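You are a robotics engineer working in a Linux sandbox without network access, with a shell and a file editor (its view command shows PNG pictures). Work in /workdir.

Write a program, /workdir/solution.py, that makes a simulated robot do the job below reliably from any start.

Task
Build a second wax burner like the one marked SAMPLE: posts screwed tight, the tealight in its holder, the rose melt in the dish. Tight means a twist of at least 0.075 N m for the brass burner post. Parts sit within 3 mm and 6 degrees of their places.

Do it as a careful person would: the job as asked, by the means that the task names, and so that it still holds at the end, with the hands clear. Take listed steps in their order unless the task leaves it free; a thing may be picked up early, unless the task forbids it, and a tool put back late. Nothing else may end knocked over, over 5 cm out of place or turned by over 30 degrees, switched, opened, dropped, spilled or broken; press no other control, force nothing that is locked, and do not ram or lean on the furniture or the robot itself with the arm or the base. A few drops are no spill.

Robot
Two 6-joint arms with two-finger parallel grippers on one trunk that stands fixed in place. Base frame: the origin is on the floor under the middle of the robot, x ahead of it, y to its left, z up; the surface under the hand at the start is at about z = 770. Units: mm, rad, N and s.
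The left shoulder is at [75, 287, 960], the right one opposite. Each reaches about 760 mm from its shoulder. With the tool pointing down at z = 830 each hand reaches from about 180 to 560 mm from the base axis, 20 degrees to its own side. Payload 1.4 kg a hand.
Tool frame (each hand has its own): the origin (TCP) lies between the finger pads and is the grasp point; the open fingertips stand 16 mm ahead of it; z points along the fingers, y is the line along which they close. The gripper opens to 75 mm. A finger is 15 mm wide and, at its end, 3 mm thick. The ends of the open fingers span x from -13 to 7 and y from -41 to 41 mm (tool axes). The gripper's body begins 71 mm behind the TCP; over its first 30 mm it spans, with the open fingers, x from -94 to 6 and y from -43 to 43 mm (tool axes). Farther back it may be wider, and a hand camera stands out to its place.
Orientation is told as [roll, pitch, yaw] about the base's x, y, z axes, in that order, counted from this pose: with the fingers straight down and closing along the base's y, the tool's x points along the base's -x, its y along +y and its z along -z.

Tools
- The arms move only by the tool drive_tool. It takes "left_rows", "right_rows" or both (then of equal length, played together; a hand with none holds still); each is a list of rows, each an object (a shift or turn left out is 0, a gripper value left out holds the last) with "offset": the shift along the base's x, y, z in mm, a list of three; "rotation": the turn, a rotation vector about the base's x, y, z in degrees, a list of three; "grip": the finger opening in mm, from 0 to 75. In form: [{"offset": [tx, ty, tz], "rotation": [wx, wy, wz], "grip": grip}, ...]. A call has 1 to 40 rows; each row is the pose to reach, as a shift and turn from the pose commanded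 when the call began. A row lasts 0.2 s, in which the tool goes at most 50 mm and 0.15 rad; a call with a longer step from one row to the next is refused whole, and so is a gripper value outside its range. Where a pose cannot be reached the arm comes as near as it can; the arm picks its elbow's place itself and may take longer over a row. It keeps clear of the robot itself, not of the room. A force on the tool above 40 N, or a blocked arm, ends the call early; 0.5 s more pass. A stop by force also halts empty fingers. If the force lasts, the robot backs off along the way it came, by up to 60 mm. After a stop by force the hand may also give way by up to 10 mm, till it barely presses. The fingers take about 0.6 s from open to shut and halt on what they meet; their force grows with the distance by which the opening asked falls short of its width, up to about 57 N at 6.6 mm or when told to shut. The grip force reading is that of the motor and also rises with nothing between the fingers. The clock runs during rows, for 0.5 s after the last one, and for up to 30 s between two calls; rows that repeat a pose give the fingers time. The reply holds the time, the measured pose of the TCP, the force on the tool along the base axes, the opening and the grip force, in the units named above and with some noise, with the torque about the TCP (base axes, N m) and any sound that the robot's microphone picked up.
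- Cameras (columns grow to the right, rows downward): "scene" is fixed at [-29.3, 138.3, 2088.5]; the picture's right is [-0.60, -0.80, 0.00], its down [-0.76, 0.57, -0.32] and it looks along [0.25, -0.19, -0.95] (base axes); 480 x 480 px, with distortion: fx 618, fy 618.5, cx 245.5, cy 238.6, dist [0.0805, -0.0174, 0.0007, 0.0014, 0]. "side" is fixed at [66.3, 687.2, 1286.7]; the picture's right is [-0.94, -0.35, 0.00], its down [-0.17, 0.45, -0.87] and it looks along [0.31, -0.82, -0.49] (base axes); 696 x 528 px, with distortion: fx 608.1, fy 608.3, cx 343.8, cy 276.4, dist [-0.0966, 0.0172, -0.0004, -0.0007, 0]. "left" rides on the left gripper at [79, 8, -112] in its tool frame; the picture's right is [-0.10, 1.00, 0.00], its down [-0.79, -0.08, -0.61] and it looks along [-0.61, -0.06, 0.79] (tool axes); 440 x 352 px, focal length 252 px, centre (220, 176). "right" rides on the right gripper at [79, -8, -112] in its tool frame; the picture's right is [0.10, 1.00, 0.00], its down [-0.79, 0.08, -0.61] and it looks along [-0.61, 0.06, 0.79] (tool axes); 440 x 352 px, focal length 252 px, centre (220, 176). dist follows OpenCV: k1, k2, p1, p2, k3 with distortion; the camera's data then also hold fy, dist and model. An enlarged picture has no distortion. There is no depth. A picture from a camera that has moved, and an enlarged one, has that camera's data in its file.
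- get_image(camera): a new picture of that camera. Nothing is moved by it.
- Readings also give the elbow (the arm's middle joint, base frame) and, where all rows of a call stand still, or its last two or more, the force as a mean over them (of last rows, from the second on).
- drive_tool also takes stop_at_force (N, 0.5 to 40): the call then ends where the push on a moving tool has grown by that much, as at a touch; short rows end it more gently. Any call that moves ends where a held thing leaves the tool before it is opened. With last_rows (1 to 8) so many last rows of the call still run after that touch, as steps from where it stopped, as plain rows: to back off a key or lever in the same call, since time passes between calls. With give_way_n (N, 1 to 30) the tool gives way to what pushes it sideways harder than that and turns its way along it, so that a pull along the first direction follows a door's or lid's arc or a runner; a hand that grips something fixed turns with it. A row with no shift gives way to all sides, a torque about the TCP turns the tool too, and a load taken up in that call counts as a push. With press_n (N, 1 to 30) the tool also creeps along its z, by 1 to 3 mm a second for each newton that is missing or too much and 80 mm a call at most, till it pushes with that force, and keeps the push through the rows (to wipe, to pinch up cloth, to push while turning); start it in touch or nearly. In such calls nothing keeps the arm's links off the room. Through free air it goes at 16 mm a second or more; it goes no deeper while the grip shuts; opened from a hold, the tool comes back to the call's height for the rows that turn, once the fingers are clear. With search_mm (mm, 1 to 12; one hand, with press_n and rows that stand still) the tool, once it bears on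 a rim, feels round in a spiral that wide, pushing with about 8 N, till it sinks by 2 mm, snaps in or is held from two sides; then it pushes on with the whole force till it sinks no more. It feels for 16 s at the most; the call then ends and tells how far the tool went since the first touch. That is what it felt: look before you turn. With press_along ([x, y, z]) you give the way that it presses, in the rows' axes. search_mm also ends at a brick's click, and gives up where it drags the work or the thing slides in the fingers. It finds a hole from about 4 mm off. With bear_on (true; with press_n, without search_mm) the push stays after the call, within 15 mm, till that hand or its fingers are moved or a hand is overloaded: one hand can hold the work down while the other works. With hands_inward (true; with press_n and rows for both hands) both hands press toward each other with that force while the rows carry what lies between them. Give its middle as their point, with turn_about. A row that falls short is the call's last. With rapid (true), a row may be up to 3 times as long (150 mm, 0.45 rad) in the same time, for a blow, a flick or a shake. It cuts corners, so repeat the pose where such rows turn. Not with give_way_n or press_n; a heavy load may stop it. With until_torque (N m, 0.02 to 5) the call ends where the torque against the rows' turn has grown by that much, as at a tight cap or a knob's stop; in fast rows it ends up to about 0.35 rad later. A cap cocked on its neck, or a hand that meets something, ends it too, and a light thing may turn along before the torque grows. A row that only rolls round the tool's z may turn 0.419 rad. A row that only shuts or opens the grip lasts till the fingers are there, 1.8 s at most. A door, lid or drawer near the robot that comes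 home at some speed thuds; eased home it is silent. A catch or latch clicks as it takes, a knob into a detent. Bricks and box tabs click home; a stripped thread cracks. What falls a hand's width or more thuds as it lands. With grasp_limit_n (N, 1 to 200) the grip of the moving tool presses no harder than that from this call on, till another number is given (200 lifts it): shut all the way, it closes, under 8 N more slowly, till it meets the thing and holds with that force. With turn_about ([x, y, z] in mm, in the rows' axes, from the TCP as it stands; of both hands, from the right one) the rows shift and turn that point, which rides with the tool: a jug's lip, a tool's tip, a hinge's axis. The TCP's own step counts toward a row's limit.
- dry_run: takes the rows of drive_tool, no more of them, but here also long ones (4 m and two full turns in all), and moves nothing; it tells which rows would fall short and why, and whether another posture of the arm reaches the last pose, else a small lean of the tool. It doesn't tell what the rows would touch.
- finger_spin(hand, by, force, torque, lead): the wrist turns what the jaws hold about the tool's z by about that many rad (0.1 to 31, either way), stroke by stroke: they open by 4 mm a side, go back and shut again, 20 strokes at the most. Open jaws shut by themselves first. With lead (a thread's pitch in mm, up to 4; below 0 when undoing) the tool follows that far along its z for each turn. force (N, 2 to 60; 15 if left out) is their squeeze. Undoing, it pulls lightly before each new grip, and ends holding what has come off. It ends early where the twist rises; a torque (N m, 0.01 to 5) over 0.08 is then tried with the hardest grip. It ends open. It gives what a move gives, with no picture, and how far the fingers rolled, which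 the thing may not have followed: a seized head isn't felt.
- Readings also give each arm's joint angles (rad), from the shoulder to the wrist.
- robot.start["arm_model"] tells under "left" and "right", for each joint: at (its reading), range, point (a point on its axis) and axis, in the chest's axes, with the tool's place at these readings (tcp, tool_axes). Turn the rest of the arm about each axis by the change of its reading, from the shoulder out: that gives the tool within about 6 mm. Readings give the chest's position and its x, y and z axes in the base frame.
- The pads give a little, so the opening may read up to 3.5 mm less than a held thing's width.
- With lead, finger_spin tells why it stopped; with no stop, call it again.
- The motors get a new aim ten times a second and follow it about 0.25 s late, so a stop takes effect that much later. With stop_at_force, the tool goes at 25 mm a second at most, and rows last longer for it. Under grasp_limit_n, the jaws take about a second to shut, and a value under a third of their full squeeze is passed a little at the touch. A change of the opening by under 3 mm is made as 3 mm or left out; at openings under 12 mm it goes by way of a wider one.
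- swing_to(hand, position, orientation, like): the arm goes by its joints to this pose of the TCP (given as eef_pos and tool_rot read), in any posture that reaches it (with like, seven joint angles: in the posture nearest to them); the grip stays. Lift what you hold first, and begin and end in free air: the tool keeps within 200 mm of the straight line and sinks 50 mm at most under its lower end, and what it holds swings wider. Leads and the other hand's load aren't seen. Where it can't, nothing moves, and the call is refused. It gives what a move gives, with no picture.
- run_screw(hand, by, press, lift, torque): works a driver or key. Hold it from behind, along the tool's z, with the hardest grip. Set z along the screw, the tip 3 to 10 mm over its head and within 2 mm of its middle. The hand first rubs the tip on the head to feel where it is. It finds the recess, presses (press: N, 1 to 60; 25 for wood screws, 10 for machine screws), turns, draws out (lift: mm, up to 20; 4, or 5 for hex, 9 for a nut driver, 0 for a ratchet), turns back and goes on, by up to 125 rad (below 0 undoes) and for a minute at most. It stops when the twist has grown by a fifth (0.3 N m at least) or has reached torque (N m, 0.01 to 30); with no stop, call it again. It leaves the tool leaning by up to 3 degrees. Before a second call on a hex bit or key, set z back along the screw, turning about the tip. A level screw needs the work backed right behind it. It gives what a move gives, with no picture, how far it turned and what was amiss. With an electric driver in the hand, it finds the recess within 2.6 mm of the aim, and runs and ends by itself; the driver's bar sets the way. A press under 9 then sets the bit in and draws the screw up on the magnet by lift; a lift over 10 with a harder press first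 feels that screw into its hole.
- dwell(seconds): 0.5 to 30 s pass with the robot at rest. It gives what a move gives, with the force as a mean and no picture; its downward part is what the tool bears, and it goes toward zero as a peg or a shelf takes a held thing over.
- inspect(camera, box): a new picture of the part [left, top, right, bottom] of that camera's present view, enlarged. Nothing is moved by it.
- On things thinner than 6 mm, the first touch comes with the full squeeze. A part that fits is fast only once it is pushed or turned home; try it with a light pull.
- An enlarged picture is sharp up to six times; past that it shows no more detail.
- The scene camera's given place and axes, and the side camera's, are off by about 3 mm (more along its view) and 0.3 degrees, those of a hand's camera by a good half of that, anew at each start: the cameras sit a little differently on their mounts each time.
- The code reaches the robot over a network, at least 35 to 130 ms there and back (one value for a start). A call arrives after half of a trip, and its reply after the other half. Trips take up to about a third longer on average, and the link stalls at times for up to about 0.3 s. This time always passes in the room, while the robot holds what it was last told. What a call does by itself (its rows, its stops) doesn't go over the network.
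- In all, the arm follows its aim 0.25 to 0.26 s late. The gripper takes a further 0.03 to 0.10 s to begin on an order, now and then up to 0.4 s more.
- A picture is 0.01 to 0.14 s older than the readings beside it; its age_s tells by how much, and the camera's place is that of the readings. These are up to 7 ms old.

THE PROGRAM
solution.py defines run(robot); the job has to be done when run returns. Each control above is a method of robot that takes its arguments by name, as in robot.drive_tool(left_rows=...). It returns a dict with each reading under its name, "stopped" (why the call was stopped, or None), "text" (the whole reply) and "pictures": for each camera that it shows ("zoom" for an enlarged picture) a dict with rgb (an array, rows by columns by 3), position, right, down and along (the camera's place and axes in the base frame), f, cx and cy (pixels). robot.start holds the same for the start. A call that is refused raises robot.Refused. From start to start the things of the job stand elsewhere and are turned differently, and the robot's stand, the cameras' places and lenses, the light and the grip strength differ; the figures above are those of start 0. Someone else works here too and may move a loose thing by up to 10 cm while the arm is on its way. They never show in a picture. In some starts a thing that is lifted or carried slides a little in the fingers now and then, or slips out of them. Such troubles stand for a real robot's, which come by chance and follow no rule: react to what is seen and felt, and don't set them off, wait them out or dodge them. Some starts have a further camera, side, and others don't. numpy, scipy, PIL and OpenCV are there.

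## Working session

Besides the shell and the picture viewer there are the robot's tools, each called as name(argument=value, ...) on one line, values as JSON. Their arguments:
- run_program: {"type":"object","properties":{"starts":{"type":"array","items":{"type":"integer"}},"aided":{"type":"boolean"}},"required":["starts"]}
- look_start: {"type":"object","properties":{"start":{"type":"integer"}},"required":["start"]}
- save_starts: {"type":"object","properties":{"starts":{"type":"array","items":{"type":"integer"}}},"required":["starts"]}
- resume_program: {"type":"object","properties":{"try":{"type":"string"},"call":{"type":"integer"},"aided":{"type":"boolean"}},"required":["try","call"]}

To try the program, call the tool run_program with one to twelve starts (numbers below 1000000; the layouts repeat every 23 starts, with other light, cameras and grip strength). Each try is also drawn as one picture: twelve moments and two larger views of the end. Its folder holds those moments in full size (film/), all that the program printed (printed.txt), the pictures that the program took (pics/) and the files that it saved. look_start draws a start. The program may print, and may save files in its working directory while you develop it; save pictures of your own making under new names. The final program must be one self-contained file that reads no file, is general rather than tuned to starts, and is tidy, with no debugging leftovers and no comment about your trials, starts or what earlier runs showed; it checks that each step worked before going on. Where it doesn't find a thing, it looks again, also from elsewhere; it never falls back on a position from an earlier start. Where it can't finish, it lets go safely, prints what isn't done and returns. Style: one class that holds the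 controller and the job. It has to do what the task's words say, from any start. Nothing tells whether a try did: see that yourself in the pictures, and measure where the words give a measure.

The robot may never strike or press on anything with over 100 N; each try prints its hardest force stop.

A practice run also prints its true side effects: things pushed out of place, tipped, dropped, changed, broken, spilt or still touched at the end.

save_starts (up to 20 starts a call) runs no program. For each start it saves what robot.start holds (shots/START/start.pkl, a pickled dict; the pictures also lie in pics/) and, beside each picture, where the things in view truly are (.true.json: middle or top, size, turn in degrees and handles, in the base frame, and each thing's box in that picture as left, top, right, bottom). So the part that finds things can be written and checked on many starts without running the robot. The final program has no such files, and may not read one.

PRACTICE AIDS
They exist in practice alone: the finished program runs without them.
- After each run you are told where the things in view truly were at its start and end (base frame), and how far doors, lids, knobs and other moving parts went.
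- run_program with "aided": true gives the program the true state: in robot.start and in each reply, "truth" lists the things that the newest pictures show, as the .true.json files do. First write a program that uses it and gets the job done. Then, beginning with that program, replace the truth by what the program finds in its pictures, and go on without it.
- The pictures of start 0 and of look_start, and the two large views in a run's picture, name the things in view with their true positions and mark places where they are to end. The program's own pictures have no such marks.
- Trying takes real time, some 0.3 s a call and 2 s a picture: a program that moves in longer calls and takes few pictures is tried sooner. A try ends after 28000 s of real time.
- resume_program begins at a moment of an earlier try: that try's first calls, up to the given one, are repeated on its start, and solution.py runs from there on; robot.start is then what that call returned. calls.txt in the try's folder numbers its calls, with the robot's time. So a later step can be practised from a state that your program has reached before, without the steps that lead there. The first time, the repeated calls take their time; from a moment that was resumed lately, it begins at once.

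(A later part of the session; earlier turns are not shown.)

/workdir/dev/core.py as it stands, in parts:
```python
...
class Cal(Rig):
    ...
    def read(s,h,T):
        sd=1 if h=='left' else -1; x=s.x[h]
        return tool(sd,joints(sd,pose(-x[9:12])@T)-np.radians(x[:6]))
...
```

View /workdir/runs/055_start1213/film.png

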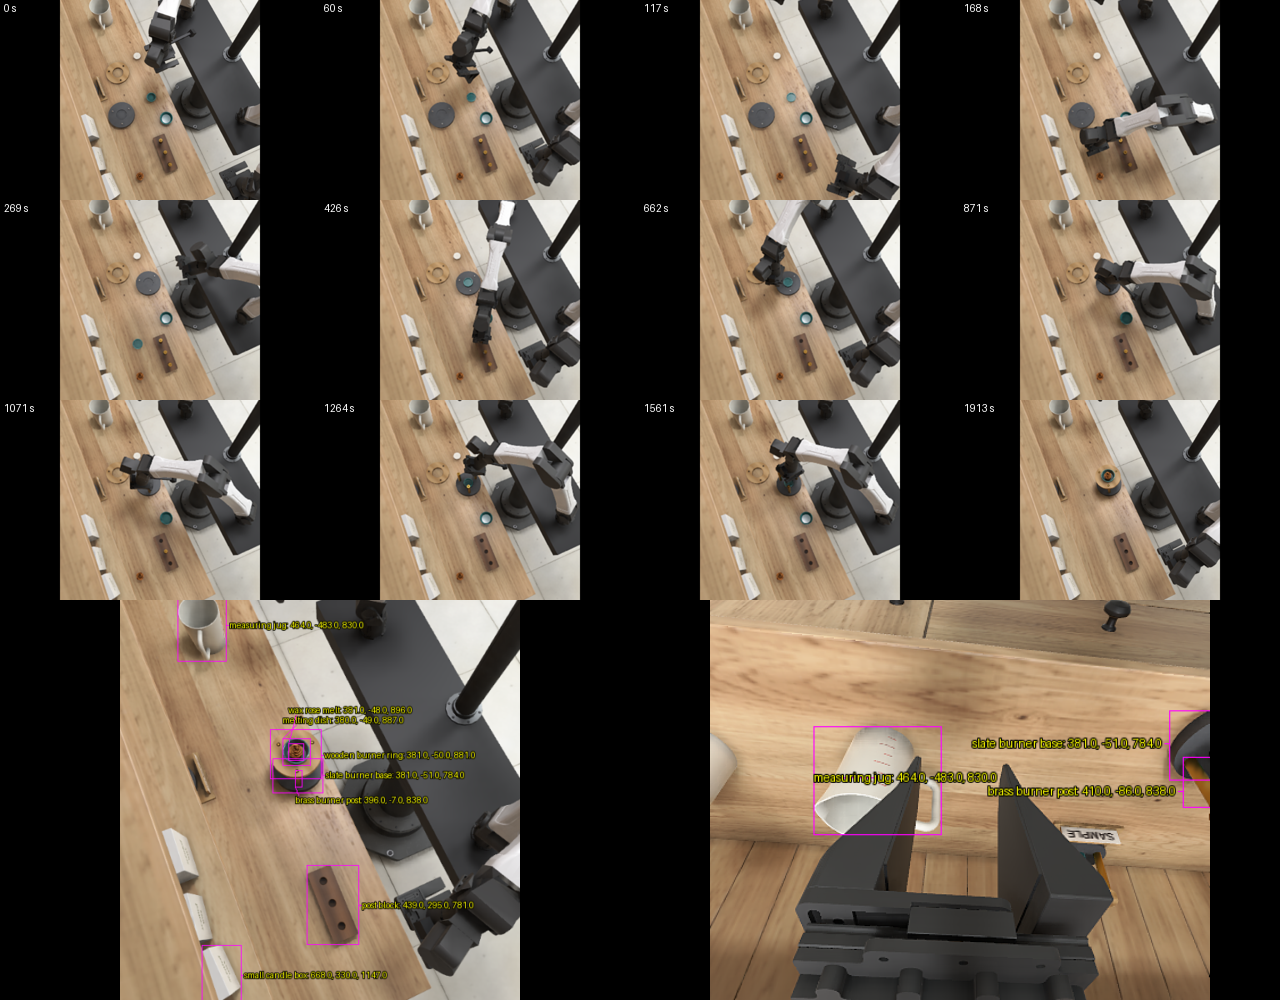

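```bash
cd /workdir; ls runs/055_start1213 runs/055_start1213/film | head -50; cat runs/055_start1213/printed.txt | head; cat src/d_finding.py
```

```text
runs/055_start1213:
calls.txt
film
film.png
log.txt
moves.pkl
pics
printed.txt
rgb.bin
shots.pkl
solution.py

runs/055_start1213/film:
00_0s.png
01_60s.png
02_117s.png
03_168s.png
04_269s.png
05_426s.png
06_662s.png
07_871s.png
08_1071s.png
09_1264s.png
10_1561s.png
11_1913s.png
The wax burner is built.
    # ------------------------------------------------------------ finding things

    def riders(self, part):
        return [other for other in self.parts.values() if other.carrier is part]

    def family(self, part):
        return [part] + [member for rider in self.riders(part) for member in self.family(rider)]

    def note(self, part, frame):
        """Notes where a part is, and with it all that it carries."""
        part.pose = frame
        for rider in self.riders(part):
            self.note(rider, None if frame is None else frame @ rider.local)

    def looks_of(self, part):
        return joined(SHAPES[part.kind], [(self.looks_of(rider), rider.local) for rider in self.riders(part)])

    def things_besides(self, part):
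        family = self.family(part)
        return [(SHAPES[other.kind], other.pose) for other in self.parts.values()
                if other.pose is not None and not any(other is member for member in family)]

    def covers(self, view, part):
        """The other things that may hide a part in this view."""
        load = view.arm.load
        held = [(SHAPES[load.kind], view.tool @ view.arm.hold)] if load and load is not part else []
        return self.things_besides(part) + held

    def marks_of(self, part):
        if part.kind == 'ring':
            return [SHAPES['hole']] * 3
        if part.kind != 'base':
            return None
        posts = [rider for rider in self.riders(part) if rider.kind == 'post']
        tall = joined(shape(0, 0), [(SHAPES['post'], upright(0, 0, SEATS['post'][1]))])
        return [tall if any(gap(post.local, upright(*stud)) < 5 for post in posts) else SHAPES['stud'] for stud in STUDS]

    def symmetry(self, part):
        """The least turn after which a part looks the same."""
        posts = [rider.local for rider in self.riders(part) if rider.kind == 'post']
        if part.kind == 'block':
            return 180 if sum(local[0, 3] for local in posts) ** 2 < 100 else 360
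        return 360 if part.kind == 'sample' or len(posts) % 3 else 120

    def turns_of(self, part):
        """The turns at which to look for a part that may lie any way round."""
        marked = part.kind == 'block' or any(rider.kind == 'post' for rider in self.riders(part))
        return range(0, self.symmetry(part), 10) if marked else [0]

    @staticmethod
    def resting(part):
        """A part's pose, made to stand level or to lie flat where it nearly does."""
        frame, model, lean = part.pose, SHAPES[part.kind], lean_of(part.pose)
        if lean < 50:
            return frame if lean > 5 else levelled(frame, frame[2, 3])
        middle, yaw = carry(frame, (0, 0, model.height / 2)), np.degrees(np.arctan2(frame[1, 2], frame[0, 2]))
        if part.kind == 'post' and abs(lean - 90) < 4 and middle[2] < TABLE + model.radius + 3:
            lean, middle[2] = 90, TABLE + model.radius
        return lying(*middle, yaw, lean) @ pose((0, 0, -model.height / 2))

    @staticmethod
    def is_askew(part):
        """Whether a loose part leans, lies on its side, or lies on something."""
        return part.pose is not None and not part.carrier and (lean_of(part.pose) > 5 or part.pose[2, 3] > TABLE + 3.5)

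    def spread_of(self, part):
        if self.is_askew(part):
            return 2, 2, 2, 1.5, 1.5, 2 if part.kind == 'ring' else 0.01
        return 4, 4, 1.5 if part.carrier or part.kind == 'base' else 0.5, 0.3, 0.3, {'base': 2, 'ring': 2, 'block': 6}.get(part.kind, 0.01)

    def recognise(self, view, part, guesses, reach, spread=None):
        """A part's fit in a view, within reach of the guessed poses; None if it does not show there."""
        seen = examine(view, self.looks_of(part), guesses, grid(reach, reach, 3 + reach / 80),
                       spread or self.spread_of(part), self.covers(view, part), self.marks_of(part))
        return seen if seen and seen.score > 0.42 else None

    def close_up(self, arm, part, frame, margin):
        model = self.looks_of(part)
        return self.snap(arm, carry(frame, (0, 0, model.height / 2)), np.hypot(model.radius, model.height / 2) + margin)

    def locate(self, arm, part, guesses=None, spread=None):
        """Measures a part's place anew from where the hand is, looking wider if it has been moved; gives the view or None."""
        guess = self.resting(part) if part.carrier or self.is_askew(part) else levelled(part.pose, TABLE)
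        view = self.close_up(arm, part, guess, 35 if guesses else 12)
        seen = self.recognise(view, part, guesses or [guess], 9, spread)
        if not seen or seen.match < 0.7:
            fits = [fit(view, self.looks_of(part), one, spread or self.spread_of(part), self.covers(view, part), 4)
                    for one in guesses or [guess]]
            seen = max([one for one in fits if one.match > max(0.62, 1 - 2 * one.shown)] + [seen] * bool(seen),
                       key=lambda one: one.match, default=None)
        if not seen and not (part.carrier or guesses or self.is_askew(part)):
            turned = [guess @ upright(0, 0, 0, wrap(turn)) for turn in self.turns_of(part)]
            wide = self.recognise(self.snap(arm), part, turned, 120)
            view = wide and self.close_up(arm, part, wide.pose, 12)
            seen = wide and self.recognise(view, part, [wide.pose], 9)
        if not seen:
            return None
        turn = yaw_of(inverse(guess) @ seen.pose)
        self.note(part, seen.pose @ upright(0, 0, 0, wrap(turn, self.symmetry(part)) - turn))
        return view

    def keep_sight(self, arm, part, *hints):
        """Like locate, but a part that does not show counts as lost."""
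        view = self.locate(arm, part, *hints)
        if view is None:
            self.lost.append(part)
            raise Trouble(f'the {part.name} is not where it was')
        return view

    def visit(self, part, *wishes):
        """Takes a hand to look at a part from near by; gives its arm."""
        arm, stance = self.viewpoint(part, *wishes)
        if arm is None:
            raise Trouble(f'no hand can look at the {part.name}')
        self.travel(arm, stance, None if arm.load else 75)
        return arm

    def lookouts(self, cells):
        """Stances from which to survey the counter, each with its arm and the cells that it shows."""
        result = []
        for arm in [arm for arm in self.arms if not arm.load]:
            stances = box((250, 310, 370, 430), arm.side * np.arange(-80, 430, 100), (960, 1020, 1080))
            stances = np.array([[*place, heading, tilt, 0] for place in stances for heading in (-45, 0, 45) for tilt in (0, 15, 30, 42)])
            view = make_view(self.robot.start['pictures'][arm.name], arm.eye, np.eye(4), 75)
            for stance in stances[self.clearance(arm, stances, 75) > 25]:
                local = carry(inverse(frames(stance)), cells[:, None] + circle(50, 0, 5))
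                shown = (sample(view.free, project(view, local)) > 0.5).all(1)
                result.append((arm, stance, shown * np.clip(2.5 - np.linalg.norm(local[:, 0], axis=1) / 220, 0, 1)))
        return result

    def search(self, parts, around=(450, 0), spread=None, fallen=False):
        """Looks over the counter from ever new places until these parts are found; fallen ones may lie anyhow."""
        for arm in self.arms:
            self.withdraw(arm)
        for part in parts:
            self.note(part, None)
        middle, half = self.counter.mean(0), np.ptp(self.counter, axis=0) / 2
        cells = grid(*half - 25, 30) + [*middle, TABLE + 15]
        worth = 0.15 + np.exp(-np.sum((cells[:, :2] - around) ** 2, 1) / 200 ** 2)
        lookouts = self.lookouts(cells)
        last = self.arms[0]
        for _ in range(18):
            missing = [part for part in parts if part.pose is None]
            if not missing or not lookouts:
                break
            last, stance, shown = lookouts.pop(np.argmax([worth @ shown * (1 if arm is last else 0.75) for arm, _, shown in lookouts]))
            self.travel(last, stance, 75)
            worth *= 1 - 0.9 * shown
            view = self.snap(last)
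            for part in missing:
                if part.kind != 'post':
                    self.spot(view, part, spread, 0.62 if fallen else 0)
                if fallen and part.pose is None:
                    self.spot_fallen(view, part)
            for part in missing:
                if part.pose is not None and not spread and not self.is_askew(part) and not self.locate(self.visit(part, last), part):
                    self.note(part, None)
        missing = [part.name for part in parts if part.pose is None]
        if missing:
            raise Trouble('not found: ' + ', '.join(missing))

    def look_alikes(self, part):
        """The other known things that share a part's tone."""
        return [(SHAPES[other.kind], other.pose) for other in self.parts.values() if other.pose is not None and other is not part
                and (other.kind == 'sample' or SHAPES[other.kind].paint[0][0] == SHAPES[part.kind].paint[0][0])]

    def counter_shifts(self, view, step):
        """A grid over as much of the counter as a view shows."""
        shifts = grid(*np.ptp(self.counter, axis=0) / 2, step) + [*self.counter.mean(0), 0]
        return shifts[sample(view.free, project(view, shifts + [0, 0, TABLE + 15])) > 0.5]

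    def spot(self, view, part, spread, least):
        """Takes a closer look at the places in a survey picture where a part may stand."""
        turns = self.turns_of(part)
        shifts = self.counter_shifts(view, 4 if len(turns) == 1 else 8)
        known = [one for other in self.parts.values() if other.pose is not None for one in self.bulk(other)]
        shifts = shifts[distances(np.c_[shifts + [0, 0, TABLE], np.zeros(len(shifts))][:, None], known) > 8]
        guesses = [upright(0, 0, yaw=turn) for turn in turns]
        for guess in likely_poses(without(view, self.look_alikes(part)), self.looks_of(part), guesses, shifts, count=2):
            seen = self.recognise(self.close_up(view.arm, part, guess, 25), part, [guess], 20, spread)
            if seen and seen.shown > 0.55 and seen.score > least:
                self.note(part, levelled(seen.pose, TABLE))
                return

    def spot_fallen(self, view, part):
        """Looks in a survey picture for a part that may lie anyhow."""
        model, shifts = SHAPES[part.kind], self.counter_shifts(view, 5)
        middle = np.array([0, 0, model.height / 2])
        if part.kind == 'post':
            guesses = [lying(0, 0, TABLE + height, yaw, lean) @ pose(-middle)
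                       for height, lean, step in ((10, 90, 15), (30, 68, 20)) for yaw in range(0, 360, step)]
            guesses.append(upright(0, 0, TABLE + 12))
        else:
            guesses = [upright(0, 0, TABLE + height) for height in (0, 20, 60, 115)]
            guesses += [pose((0, 0, TABLE + model.radius / 4), 0.25 * unit(way)) for way in range(0, 360, 45)]
        for guess in likely_poses(without(view, self.look_alikes(part)), model, guesses, shifts, count=1):
            part.pose, found = guess, None
            try:
                found = self.look_across(view, part, [pose(carry(guess, middle) - carry(one, middle)) @ one for one in guesses])
            finally:
                self.note(part, found)

    def look_across(self, view, part, guesses):
        """The pose of a part that a view shows, from a second view across the first; None if that does not bear it out."""
        model, middle = SHAPES[part.kind], (0, 0, SHAPES[part.kind].height / 2)
        point = carry(part.pose, middle)
        first, ray = self.close_up(view.arm, part, part.pose, 35), point - view.camera[:3, 3]
        arm, stance = self.viewpoint(part, view.arm, 20, ray / np.linalg.norm(ray))
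        if arm is None:
            return None
        self.travel(arm, stance, None if arm.load else 75)
        depths = np.outer(np.arange(TABLE + 4, TABLE + 150, 2) - point[2], ray / ray[2])
        for guess in likely_poses(without(self.snap(arm), self.look_alikes(part)), model, guesses, depths, count=1):
            sights = [(one, self.covers(one, part)) for one in (first, self.close_up(arm, part, guess, 35))]
            found = place_freely(sights, model, carry(guess, middle), 50 if part.kind == 'ring' else 180)
            if found is not None:
                reversible = part.kind in ('holder', 'tealight')
                return end_for_end(model, found) if reversible and lean_of(found) > 120 else found
        self.withdraw(arm)
        return None

    # ------------------------------------------------------------ getting to know the arms and the place

    def find_camera_mount(self, arm):
        """Corrects a hand camera's place by where it sees its own fingers."""
        for tilt in (None, 25, 10):
            if tilt:
                self.travel(arm, np.array([330, 200 * arm.side, 960, 0, tilt, 0]))
            view = self.snap(arm)
            view.free[2:-2, 2:-2] = 1
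            seen = fit(view, SHAPES['fingers'], view.tool, (3, 3, 3, 0.1, 0.1, 0.1), reach=3.5)
            if seen.match > 0.72:
                arm.eye = inverse(seen.pose) @ view.camera
                return
        raise Trouble(f'the {arm.name} camera does not show its fingers')

    def calibrate(self, count, spread):
        """Works out both arms' errors from views of the base; tells whether the views agree."""
        sightings = []
        for arm in self.arms:
            for stance in self.varied_views(arm, self.base.pose[:3, 3] + [0, 0, 15], count):
                self.travel(arm, stance, 75)
                view = self.close_up(arm, self.base, self.base.pose, 10 + 2 * spread[0])
                sightings.append(Record(view=view, spot=len(self.spots),
                                        seen=self.recognise(view, self.base, [self.base.pose], 4 * spread[0], spread)))
        before = [arm.errors for arm in self.arms], list(self.spots)
        self.spots.append(self.base.pose)
        self.adjust(self.sightings + sightings)
        for sighting in sightings:
            view = sighting.view
            view.camera = self.true_pose(view.arm, view.read) @ view.arm.eye
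            view.inward = inverse(view.camera)
            seen = fit(view, self.looks_of(self.base), self.spots[-1], (3, 3, 3, 1, 1, 2), self.covers(view, self.base), 2)
            sighting.seen = seen if seen.match > 0.55 and seen.shown > 0.6 else None
            sighting.view = Record(arm=view.arm, read=view.read, inward=view.inward)
        if all(sum(bool(one.seen) for one in sightings if one.view.arm is arm) >= 0.7 * count for arm in self.arms):
            self.sightings += sightings
            self.adjust(self.sightings)
            self.note(self.base, self.spots[-1])
            return True
        for arm, errors in zip(self.arms, before[0]):
            arm.errors = errors
        self.spots = before[1]
        return False

    def adjust(self, sightings):
        """Fits the arms' errors and the base's places to the sightings.

        An arm pointing down reads its fingertips' place well in the middle of its range, and their height all round.
        """
        usual = np.r_[np.radians([0.4, 0.5, 0.7, 2.5, 2.5, 2.5]), 12, 10, 6, np.radians([0.4, 1.0])]
        noise = np.diag(np.r_[0.6, 0.6, 0.4, np.radians([0.1, 0.1, 1.0])] ** 2)
        terms = [(int(one.view.arm is self.arms[1]), one.spot, self.read_angles(one.view.arm, one.view.read),
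                  one.view.arm.eye @ one.view.inward @ one.seen.pose, np.linalg.cholesky(np.linalg.inv(one.seen.doubt + noise)).T)
                 for one in sightings if one.seen]
        anchors = [(which, frames([x, y * arm.side, 880, 0, 0, 0]), np.array([level, level, 1.0]))
                   for which, arm in enumerate(self.arms) for x, y, level in ((430, 280, 1.2), (330, 100, 4), (280, 400, 4))]
        anchors = [(which, self.read_angles(self.arms[which], tool), tool[:3, 3], doubt) for which, tool, doubt in anchors]

        def unpack(values):
            return values[:22].reshape(2, 11) * usual, [upright(x, y, TABLE, yaw) for x, y, yaw in values[22:].reshape(-1, 3)]

        def misfit(values):
            errors, spots = unpack(values)
            result = [values[:22]]
            for which, angles, place, doubt in anchors:
                result.append((true_tool(self.arms[which].side, angles, errors[which])[:3, 3] - place) / doubt)
            for which, spot, angles, seen, weights in terms:
                miss = inverse(spots[spot]) @ true_tool(self.arms[which].side, angles, errors[which]) @ seen
                result.append(weights @ np.r_[miss[:3, 3], -miss[1, 2], miss[0, 2], np.radians(wrap(yaw_of(miss), 120))])
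            return np.concatenate(result)

        start = np.concatenate([arm.errors / usual for arm in self.arms] + [[*spot[:2, 3], yaw_of(spot)] for spot in self.spots])
        errors, self.spots = unpack(least_squares(misfit, start, loss='soft_l1', f_scale=1.5, ftol=1e-4).x)
        for arm, values in zip(self.arms, errors):
            arm.errors = values

    def learn_arms(self):
        rough = (12, 12, 12, 4, 4, 2)
        for arm in self.arms:
            self.find_camera_mount(arm)
        self.search([self.base], spread=rough)
        if not self.calibrate(9, rough):
            raise Trouble('the views of the base do not agree')

    def find_things(self):
        if self.parts['sample'].pose is None:
            self.search([self.parts['sample']], (650, -230))
        self.lay_out()
        self.search([part for part in self.parts.values() if part.pose is None and not part.carrier])

    def lay_out(self):
        """Notes the furniture, which stands in a fixed way round the sample."""
        x, y = self.parts['sample'].pose[:2, 3]
        self.counter = np.array([[x - 377, y - 290], [x + 83, y + 640]])
        self.furniture = {
            'counter': prism(upright(x, y), TABLE - 0.5, half=(2000, 2000), bottom=-1000),
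            'back wall': prism(upright(x + 575, y), 2000, half=(500, 2000)),
            'shelf': prism(upright(x + 398, y), 2000, half=(500, 2000), bottom=TABLE + 311),
            'side panel': prism(upright(x + 360, y + 660), 2000, half=(500, 30)),
            'jug': prism(upright(x - 218, y - 353), TABLE + 125, 75),
            'things beyond the jug': prism(upright(x, y - 680), TABLE + 300, half=(400, 250))}
```

```bash
cd /workdir/dev; ./lg ../runs/055_start1209 | awk '/install holder/{f=1} f{print} /mount_post/{if(f) exit}' | cut -c1-170 | head -190
```

```text
265 445s install holder
265 445s set_aside holder seat:base 
265 445s pick holder seat:[589.91 -81.86]
 . 269 l holder Mz 0.03 0.81 0.81 1.00 None 0.0
 ~ 272 z808 [-0.4 -0.2 -0.8] [-0.3, 0.8, 0.5]
 . 273 l holder Mz 0.0 None None None
 ~ 283 z789 [0.1 0. 0.7] [-0.3, 0.2, -0.3]
 plan left [688. 22. 789. -20. 53. 0.] [ 0. 0. 48.] 28 
 clasp 284 holder 46.2
 h 288 holder [11.5 -0.4 20.9] ax [-0.81 0. -0.59] m0.81 lean 0.5 None open 46.2
288 485s put left seat:[589.91 -81.86]
 ~ 290 z822 [-0. 1.1 0.6] [5.7, -5.3, -2]
 h 291 holder [11.4 -0.1 20.9] ax [-0.81 -0. -0.59] m0.86 lean 0.2 None open 46.2
 ~ 297 z822 [-0.1 0.3 0.7] [-1.6, 1.9, 0]
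 ~ 299 z800 [ 0.2 -0.3 0.4] [-0.2, -0.4, -0.2]
 h 300 holder [11.4 -0.3 21.1] ax [-0.81 -0. -0.59] m0.86 lean 0.1 None open 46.2
 ~ 301 z800 [ 0.5 -0.2 0.3] [0.5, -0.1, 0.9]
 ~ 302 z799 [ 0.4 -0.5 0.5] [0.3, -0.1, 1.6]
 ~ 303 z794 [-0.4 0. 0.3] [-0.5, 2.7, 0]
 lower 303 True [-0.5 0.1 2.3] drop 0.0 [-0.5, 2.7, 0]
 ~ 306 z796 [ 0.2 -0.1 -1.7] [-1.8, 1.5, 0.2]
307 509s pick holder seat:base
 . 311 r holder Mz -0.03 0.81 0.81 1.00 None -0.0
 ~ 316 z811 [-0.6 0.2 -0.7] [1.1, 1.4, -0.7]
 . 317 r holder Mz 0.01 0.78 0.78 1.00 None -0.0
 ~ 319 z792 [-0.7 0.3 -0.4] [-2.8, -1.3, 0.9]
 plan right [588. -85. 792. 20. 30. 0.] [ 0. 0. 48.] 31 
 clasp 320 holder 47.1
 h 324 holder [ 7.9 -0. 19.2] ax [-0.5 0. -0.86] m0.86 lean 0.6 None open 47.1
324 536s put right seat:base
 ~ 326 z847 [-0.6 -0.2 0.7] [1, 0.1, -0.5]
 . 327 r base Mz -0.03 0.78 0.78 0.69 None -70.6
 h 328 holder [10.3 0.4 23.3] ax [-0.56 0. -0.83] m0.56 lean 3.5 None open 46.2
 ~ 330 z852 [-0.2 -0.6 -0.7] [-0.6, 0.6, -1.3]
 ~ 332 z825 [ 0.5 0.1 -0.3] [-0.9, 0, 0.2]
 . 333 r base Mz 0.01 0.81 0.81 0.67 None -70.6
 h 334 holder [10.4 0.6 23.5] ax [-0.57 -0.01 -0.82] m0.56 lean 0.7 None open 46.2
 ~ 343 z825 [-0.1 0.1 -1.2] [0.1, 0, -0.4]
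 ~ 346 z822 [-0.5 -0.1 -1.1] [-0.5, -0.4, 0.6]
 . 348 r base Mz 0.04 0.86 0.86 0.70 None -70.6
 press 348 miss [12.1 0.8] off [ 2.6 -1.4 5.2] m0.53 true []
 ~ 352 z821 [-4.6 0.1 -2.6] [-0.8, -0.7, -0.2]
 . 354 r base Mz 0.03 0.81 0.81 0.72 None -70.5
 press 354 miss [12.9 6. ] off [2. 3.4 6. ] m0.57 true []
 ~ 358 z821 [-4.3 -1.6 -2.6] [-0.4, 0.7, -0.7]
 . 360 r base Mz 0.02 0.85 0.85 0.70 None -70.6
 press 360 miss [11.1 0.2] off [ 3.3 -1.5 4.3] m0.57 true []
 ~ 364 z821 [-2.9 -0.3 -0.9] [6.3, 2.2, -1.5]
 . 366 r base Mz 0.04 0.84 0.84 0.71 None -70.5
 press 366 miss [-0.3 1.1] off [-4.2 0.2 2.2] m0.57 true []
 ~ 369 z821 [ 0.8 -0. 0.5] [0.6, -0.5, -0.5]
 . 371 r base Mz 0.0 0.84 0.84 0.67 None -70.5
 press 371 miss [18.1 4.5] off [7.2 2. 5.7] m0.55 true []
 ~ 375 z821 [-1.6 -0.3 0. ] [0.7, -0.3, -4.1]
 . 377 r base Mz -0.01 0.83 0.83 0.72 None -70.6
 press 377 miss [-0.1 1.1] off [-3.9 0.1 2.2] m0.60 true []
 ~ 381 z821 [1.4 0.1 1.1] [5.2, 1.7, -2]
 . 383 r base Mz 0.01 0.83 0.83 0.67 None -70.5
 press 383 miss [17.9 3.3] off [7.6 0.9 5.3] m0.54 true []
 ~ 387 z821 [-2.5 -0.1 -0.8] [2.5, 0.3, -0.2]
 . 389 r base Mz -0.01 0.78 0.78 0.72 None -70.6
 press 389 miss [0.1 1.1] off [-4.6 0. 2.6] m0.51 true []
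 lower 389 False [-5.9 0. 2.4] drop 0.0 [-0.7, 0, 2.6]
390 !!! put Trouble(the holder does not go into its place)
390 670s install holder
390 670s put right seat:base
 ~ 392 z852 [ 0.5 -0.8 0.9] [-1.5, 0.2, 0.4]
 . 393 r base Mz -0.02 0.80 0.80 0.65 None -70.5
 h 394 holder [10.4 0.6 23.7] ax [-0.58 -0.01 -0.81] m0.62 lean 1.0 None open 46.2
 ~ 395 z852 [ 0.5 -0.1 -0.6] [2.4, -0.5, -0.2]
 ~ 398 z825 [ 0.7 0.3 -1. ] [-1.9, 0.1, -0.3]
 . 399 r base Mz -0.01 0.79 0.79 0.68 None -70.3
 h 400 holder [10.4 0.7 23.8] ax [-0.58 -0.01 -0.82] m0.63 lean 0.2 None open 46.2
 ~ 401 z825 [ 0.4 -0.2 -1. ] [0.3, 0.2, -0.2]
 ~ 402 z822 [-0.4 0.2 0.4] [3.4, -1.2, 0.7]
 . 404 r base Mz 0.01 0.76 0.76 0.77 None -70.2
 press 404 miss [ 5.7 12.6] off [4. 4.9 4.1] m0.74 true []
 ~ 408 z822 [-2.4 -1.7 -0.7] [0.2, -0.2, -0.8]
 . 410 r base Mz 0.0 0.78 0.78 0.85 None -70.3
 press 410 miss [0.2 6.4] off [-1.5 -1.8 4.5] m0.54 true []
 ~ 414 z822 [-0. -0.5 -0.9] [-0.4, 0.1, -1.4]
 . 416 r base Mz -0.03 0.73 0.73 0.79 None -70.3
 press 416 miss [ 2.6 10.2] off [0.7 1.4 4.8] m0.35 true []
 ~ 420 z822 [ 0.6 -0.4 0.2] [3.7, -0.9, -1.1]
 . 422 r base Mz -0.03 0.75 0.75 0.79 None -70.3
 press 422 miss [ 4.2 10.3] off [ 2. -0.1 5.6] m0.33 true []
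 ~ 426 z822 [-0.3 0.2 -0.2] [-0.9, -0.5, -0.2]
 . 428 r base Mz -0.01 0.75 0.75 0.79 None -70.3
 press 428 miss [ 2.7 10. ] off [0.9 1.6 4.5] m0.35 true []
 ~ 432 z822 [-0.8 -0.3 0.3] [-2.3, -0.1, -1.2]
 . 434 r base Mz 0.02 0.80 0.80 0.85 None -70.4
 press 434 miss [0.9 4. ] off [-0.4 -1.9 3.3] m0.38 true []
 ~ 438 z822 [ 0.7 -0.8 0.3] [2.2, 0.1, -0.6]
 . 440 r base Mz -0.02 0.76 0.76 0.80 None -70.3
 press 440 miss [2.5 9.7] off [0.6 0.8 4.8] m0.36 true []
 ~ 444 z822 [-1.5 -0.6 -0.4] [0.2, 0, -1.2]
 . 446 r base Mz -0.04 0.76 0.76 0.85 None -70.3
 press 446 miss [1.3 4.8] off [-0.2 -1.9 3.7] m0.43 true []
 lower 446 False [-2. -2.3 4. ] drop 0.0 [0.6, -0.7, 2.7]
447 !!! put Trouble(the holder does not go into its place)
447 793s install holder
447 793s put right seat:[529.91 -61.86]
 ~ 451 z825 [-0.2 0.4 1.3] [5, 3, -1]
 h 452 holder [ 7.5 -0. 27.1] ax [-0.48 0. -0.88] m0.77 lean 6.1 None open 46.2
 ~ 461 z827 [0.1 0.2 0.1] [1.6, 1.4, -0.8]
 ~ 465 z805 [0.5 0.6 0.1] [-6.4, -2.7, 1.3]
 h 466 holder [ 7.5 -0.1 27.1] ax [-0.49 0.01 -0.87] m0.77 lean 0.3 None open 46.2
 ~ 472 z805 [-0.4 0.1 -0.4] [-1.5, 0, 0]
 ~ 475 z804 [ 0.2 -0.2 -0.4] [0.9, 1.1, -1]
 ~ 477 z799 [-0.6 0.1 -0.6] [0.6, 0.5, 0.8]
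 lower 477 True [-0.6 0.1 1.4] drop 0.0 [0.6, 0.5, 0.8]
 ~ 481 z801 [-0.6 0.2 -3. ] [-0.6, 0.5, -1.3]
482 841s pick holder seat:base
 . 485 r holder Mz 0.0 0.88 0.88 1.00 None -0.0
 ~ 488 z812 [ 0.4 -0.8 0.7] [2.8, 1.5, 0.7]
 . 489 r holder Mz -0.05 0.81 0.81 1.00 None -0.0
 ~ 495 z792 [0.4 0.1 0.4] [1.9, 1.4, -0.7]
 plan right [531. -63. 793. 30. 20. -0.] [ 0. 0. 48.] 30 
 clasp 496 holder 46.8
 h 500 holder [ 6.5 -0. 21.5] ax [-0.35 0. -0.94] m0.78 lean 0.5 None open 46.8
500 864s put right seat:base
 ~ 503 z849 [0.3 0. 0.1] [-1.5, 0.4, 0.7]
 . 504 r base Mz 0.01 0.82 0.82 0.61 None -70.5
 h 505 holder [ 6.6 0. 21.3] ax [-0.36 0. -0.93] m0.82 lean 0.8 None open 46.8
 ~ 507 z849 [-0.3 0.6 -0.7] [1.6, -0.1, -1.2]
 ~ 510 z822 [-1. -0.3 -1.3] [-1.3, 0, -0.7]
 . 511 r base Mz 0.01 0.82 0.82 0.79 None -70.4
 h 512 holder [ 6.7 0. 21.2] ax [-0.35 0. -0.94] m0.81 lean 0.7 None open 46.8
 ~ 513 z822 [ 0.3 0.2 -0.9] [-0.6, 0.5, -0.1]
 ~ 516 z819 [-0.2 -0.2 -0.4] [0.1, 0.5, -0.6]
 . 518 r base Mz -0.03 0.83 0.83 0.84 None -70.4
 press 518 miss [ 3.9 -4.6] off [ 0.2 -1.3 4.3] m0.67 true []
 ~ 522 z818 [0.3 0. 0. ] [-1.6, -0.2, -1]
 . 524 r base Mz -0.01 0.84 0.84 0.87 None -70.4
 press 524 miss [0.3 0.9] off [0.1 1.1 0.2] m0.61 true []
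 lower 524 True [-0.3 1.1 -0. ] drop 0.0 [-0.3, 0, 1.5]
 ~ 526 z813 [ 0.6 0.3 -0.7] [-0.8, 0.5, -0.4]
 . 528 r base Mz -0.03 0.71 0.71 0.89 None -70.3
 s 529 holder (array([-0.6, 0.1, 1.4]), 0.7) None
 sits holder True
529 912s mount_post 
```

```bash
cd /workdir/dev; cp -r ../src /tmp/src_055; cat drops_body.py; cat mkx; for r in ../runs/0[45]*; do if [ -f $r/log.txt ]; then ./lg $r | grep -A1 -E 'left the tool' | head -3 | cut -c1-60 | tr '\n' ' ' | sed "s|^|$r |"; fi; done | sed 's|\.\./runs|\n|g' | cut -c1-200 | tail -40
```

```text
DROPS={1196:('holder',0),1197:('post',0),1198:('tealight',3),1199:('ring',3),1200:('dish',3),1201:('rose',3),1202:('post',2),1203:('tealight',3),1204:('rose',3),1205:('post',1),1206:('dish',3),1207:('tealight',3)}
def run(robot):
    spy=Spy(robot); j=spy.job=BurnerBuilder(spy); instrument(j,spy)
    rng=np.random.default_rng(START); todo=[DROPS[START]] if START in DROPS else []; drive=j.drive; follow=j.follow; armed=[0]
    def follow_(arm,goal):
        armed[0]=arm.load and (arm.load.kind,sum(p.done for p in j.parts.values())) in todo
        try: return follow(arm,goal)
        finally: armed[0]=0
    def drive_(arm,rows,**o):
        if not armed[0] or len(rows)<6: return drive(arm,rows,**o)
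        k=int(rng.integers(2,min(14,len(rows)-3))); rows=rows[:k+3]; kind=arm.load.kind; todo.pop(); armed[0]=0
        rows[k]['grip']=min(75,HANDLING[kind].width+12); drive(arm,rows); drive(arm,[{'grip':0}]); say('DROP',kind,'row',k,(j.tool(arm)@arm.hold)[:3,3].round())
        return 'the held thing left the tool'
    j.follow,j.drive=follow_,drive_
    try: j.build(); say('END',j.readings['clock'])
    except Exception: say(traceback.format_exc())
    spy.save()
#!/bin/bash
cd /workdir/dev; cat job.py $1_body.py > x.py; ./mk x

/042_start1003  STOP 770 the held thing left the tool [-0.01, -0.02, 0] [0, 770 !!! go Trouble(the right arm was stopped: the held thing 770 1678s let_go right 
/042_start1014  STOP 526 the held thing left the tool [0.01, -0.05, 0] [-0. 526 !!! go Trouble(the left arm was stopped: the held thing  526 1147s let_go left 
/042_start1016  STOP 255 the held thing left the tool [0, 0.01, -0.04] [-0. 255 !!! go Trouble(the left arm was stopped: the held thing  255 428s mount_post  
/042_start1017  STOP 174 stopped in row 7 (right hand): the held thing left 174 !!! go Trouble(the right arm was stopped: stopped in row 174 299s let_go right 
/042_start1021  STOP 339 the held thing left the tool [0.01, 0.02, 0.05] [0 339 !!! go Trouble(the left arm was stopped: the held thing  339 708s let_go left 
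/042_start1023  STOP 202 the held thing left the tool [-0.03, -0.01, 0.04]  202 !!! go Trouble(the left arm was stopped: the held thing  202 344s let_go left 
/042_start1029  STOP 748 the held thing left the tool [0.03, -0.04, 0.02] [ 748 !!! go Trouble(the right arm was stopped: the held thing 748 1634s let_go right 
/042_start1058  STOP 195 the held thing left the tool [0.01, 0.02, 0.02] [- 195 !!! go Trouble(the right arm was stopped: the held thing 195 334s let_go right 
/050_start1108  STOP 695 stopped in row 15 (right hand): the held thing lef 695 !!! go Trouble(the right arm was stopped: stopped in row 695 1434s let_go right 
/050_start1112  STOP 804 stopped in row 9 (right hand): the held thing left 804 !!! go Trouble(the right arm was stopped: stopped in row 804 1592s let_go right 
/050_start1125  STOP 94 stopped in row 8 (right hand): the held thing left  94 !!! go Trouble(the right arm was stopped: stopped in row  94 156s let_go right 
/051_start1141  STOP 856 stopped in row 3 (right hand): the held thing left 856 !!! go Trouble(the right arm was stopped: stopped in row 856 1727s let_go right 
/053_start1173  STOP 736 stopped in row 12 (left hand): the held thing left 736 !!! go Trouble(the left arm was stopped: stopped in row  736 1596s let_go left 
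/054_start1196  STOP 146 the held thing left the tool [-0.02, -0.01, 0] [-0 146 !!! go Trouble(the right arm was stopped: the held thing 146 305s let_go right 
/054_start1197  STOP 202 the held thing left the tool [0.01, -0.09, 0] [2.5 202 !!! go Trouble(the left arm was stopped: the held thing  202 383s mount_post  
/054_start1198  STOP 672 the held thing left the tool [-0.04, 0.01, 0.02] [ 672 !!! go Trouble(the left arm was stopped: the held thing  672 1505s let_go left 
/054_start1199  STOP 643 the held thing left the tool [-0.02, 0.03, 0] [0,  643 !!! go Trouble(the right arm was stopped: the held thing 643 1506s let_go right 
/054_start1200  STOP 815 the held thing left the tool [0, -0.01, -0.03] [-0 815 !!! go Trouble(the left arm was stopped: the held thing  815 1715s let_go left 
/054_start1201  STOP 816 the held thing left the tool [0.02, 0, 0.02] [0.4, 816 !!! go Trouble(the left arm was stopped: the held thing  816 1745s let_go left 
/054_start1202  STOP 507 the held thing left the tool [-0.01, 0.01, 0] [-0. 507 !!! go Trouble(the left arm was stopped: the held thing  507 1112s let_go left 
/054_start1203  STOP 676 the held thing left the tool [0, 0, 0.01] [0, 0.8, 676 !!! go Trouble(the right arm was stopped: the held thing 676 1482s let_go right 
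/054_start1205  STOP 330 the held thing left the tool [-0.04, 0.01, -0.01]  330 !!! go Trouble(the left arm was stopped: the held thing  330 704s let_go left 
/054_start1206  STOP 695 the held thing left the tool [-0.01, 0, -0.01] [-1 695 !!! go Trouble(the left arm was stopped: the held thing  695 1533s let_go left 
/054_start1207  STOP 283 stopped in row 9 (left hand): the held thing left  283 !!! go Trouble(the left arm was stopped: stopped in row  283 505s let_go left 
/055_start1219  STOP 724 stopped in row 3 (right hand): the held thing left 724 !!! go Trouble(the right arm was stopped: stopped in row 724 1558s let_go right 
```

```bash
cd /workdir/dev; for r in ../runs/054_*; do echo "$r $(cat $r/printed.txt | tail -2 | tr '\n' ' ' | cut -c1-170)"; done; grep -n START hook.py | head -3
```

```text
../runs/054_start1196 The wax burner is built. 
../runs/054_start1197 The wax burner is built. 
../runs/054_start1198 Stopped: can't multiply sequence by non-int of type 'numpy.bool'. Not done: the tealight, the ring, the dish, the rose 
../runs/054_start1199 The wax burner is built. 
../runs/054_start1200 The wax burner is built. 
../runs/054_start1201 The wax burner is built. 
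../runs/054_start1202 The wax burner is built. 
../runs/054_start1203 The wax burner is built. 
../runs/054_start1204 Stopped: can't multiply sequence by non-int of type 'numpy.bool'. Not done: the rose 
../runs/054_start1205 Stopped: can't multiply sequence by non-int of type 'numpy.bool'. Not done: post 2, post 3, the tealight, the ring, the dish, the rose 
../runs/054_start1206 The wax burner is built. 
../runs/054_start1207 The wax burner is built. 
7:START = int(os.getcwd().split('start')[-1]) if 'start' in os.getcwd() else int(os.environ.get('START', 0))
```

```bash
cd /workdir/dev; python3 - <<'E'
s=open('drops_body.py').read().split('\n')
s[0]="DROPS={1198:('tealight',3),1204:('rose',3),1220:('holder',0),1221:('post',0),1222:('tealight',3),1223:('ring',3),1224:('dish',3),1225:('rose',3),1226:('post',1),1227:('tealight',3),1228:('post',2),1229:('rose',3)}"
open('drops_body.py','w').write('\n'.join(s))
E
./mkx drops
```

```text
2233 solution.py
```

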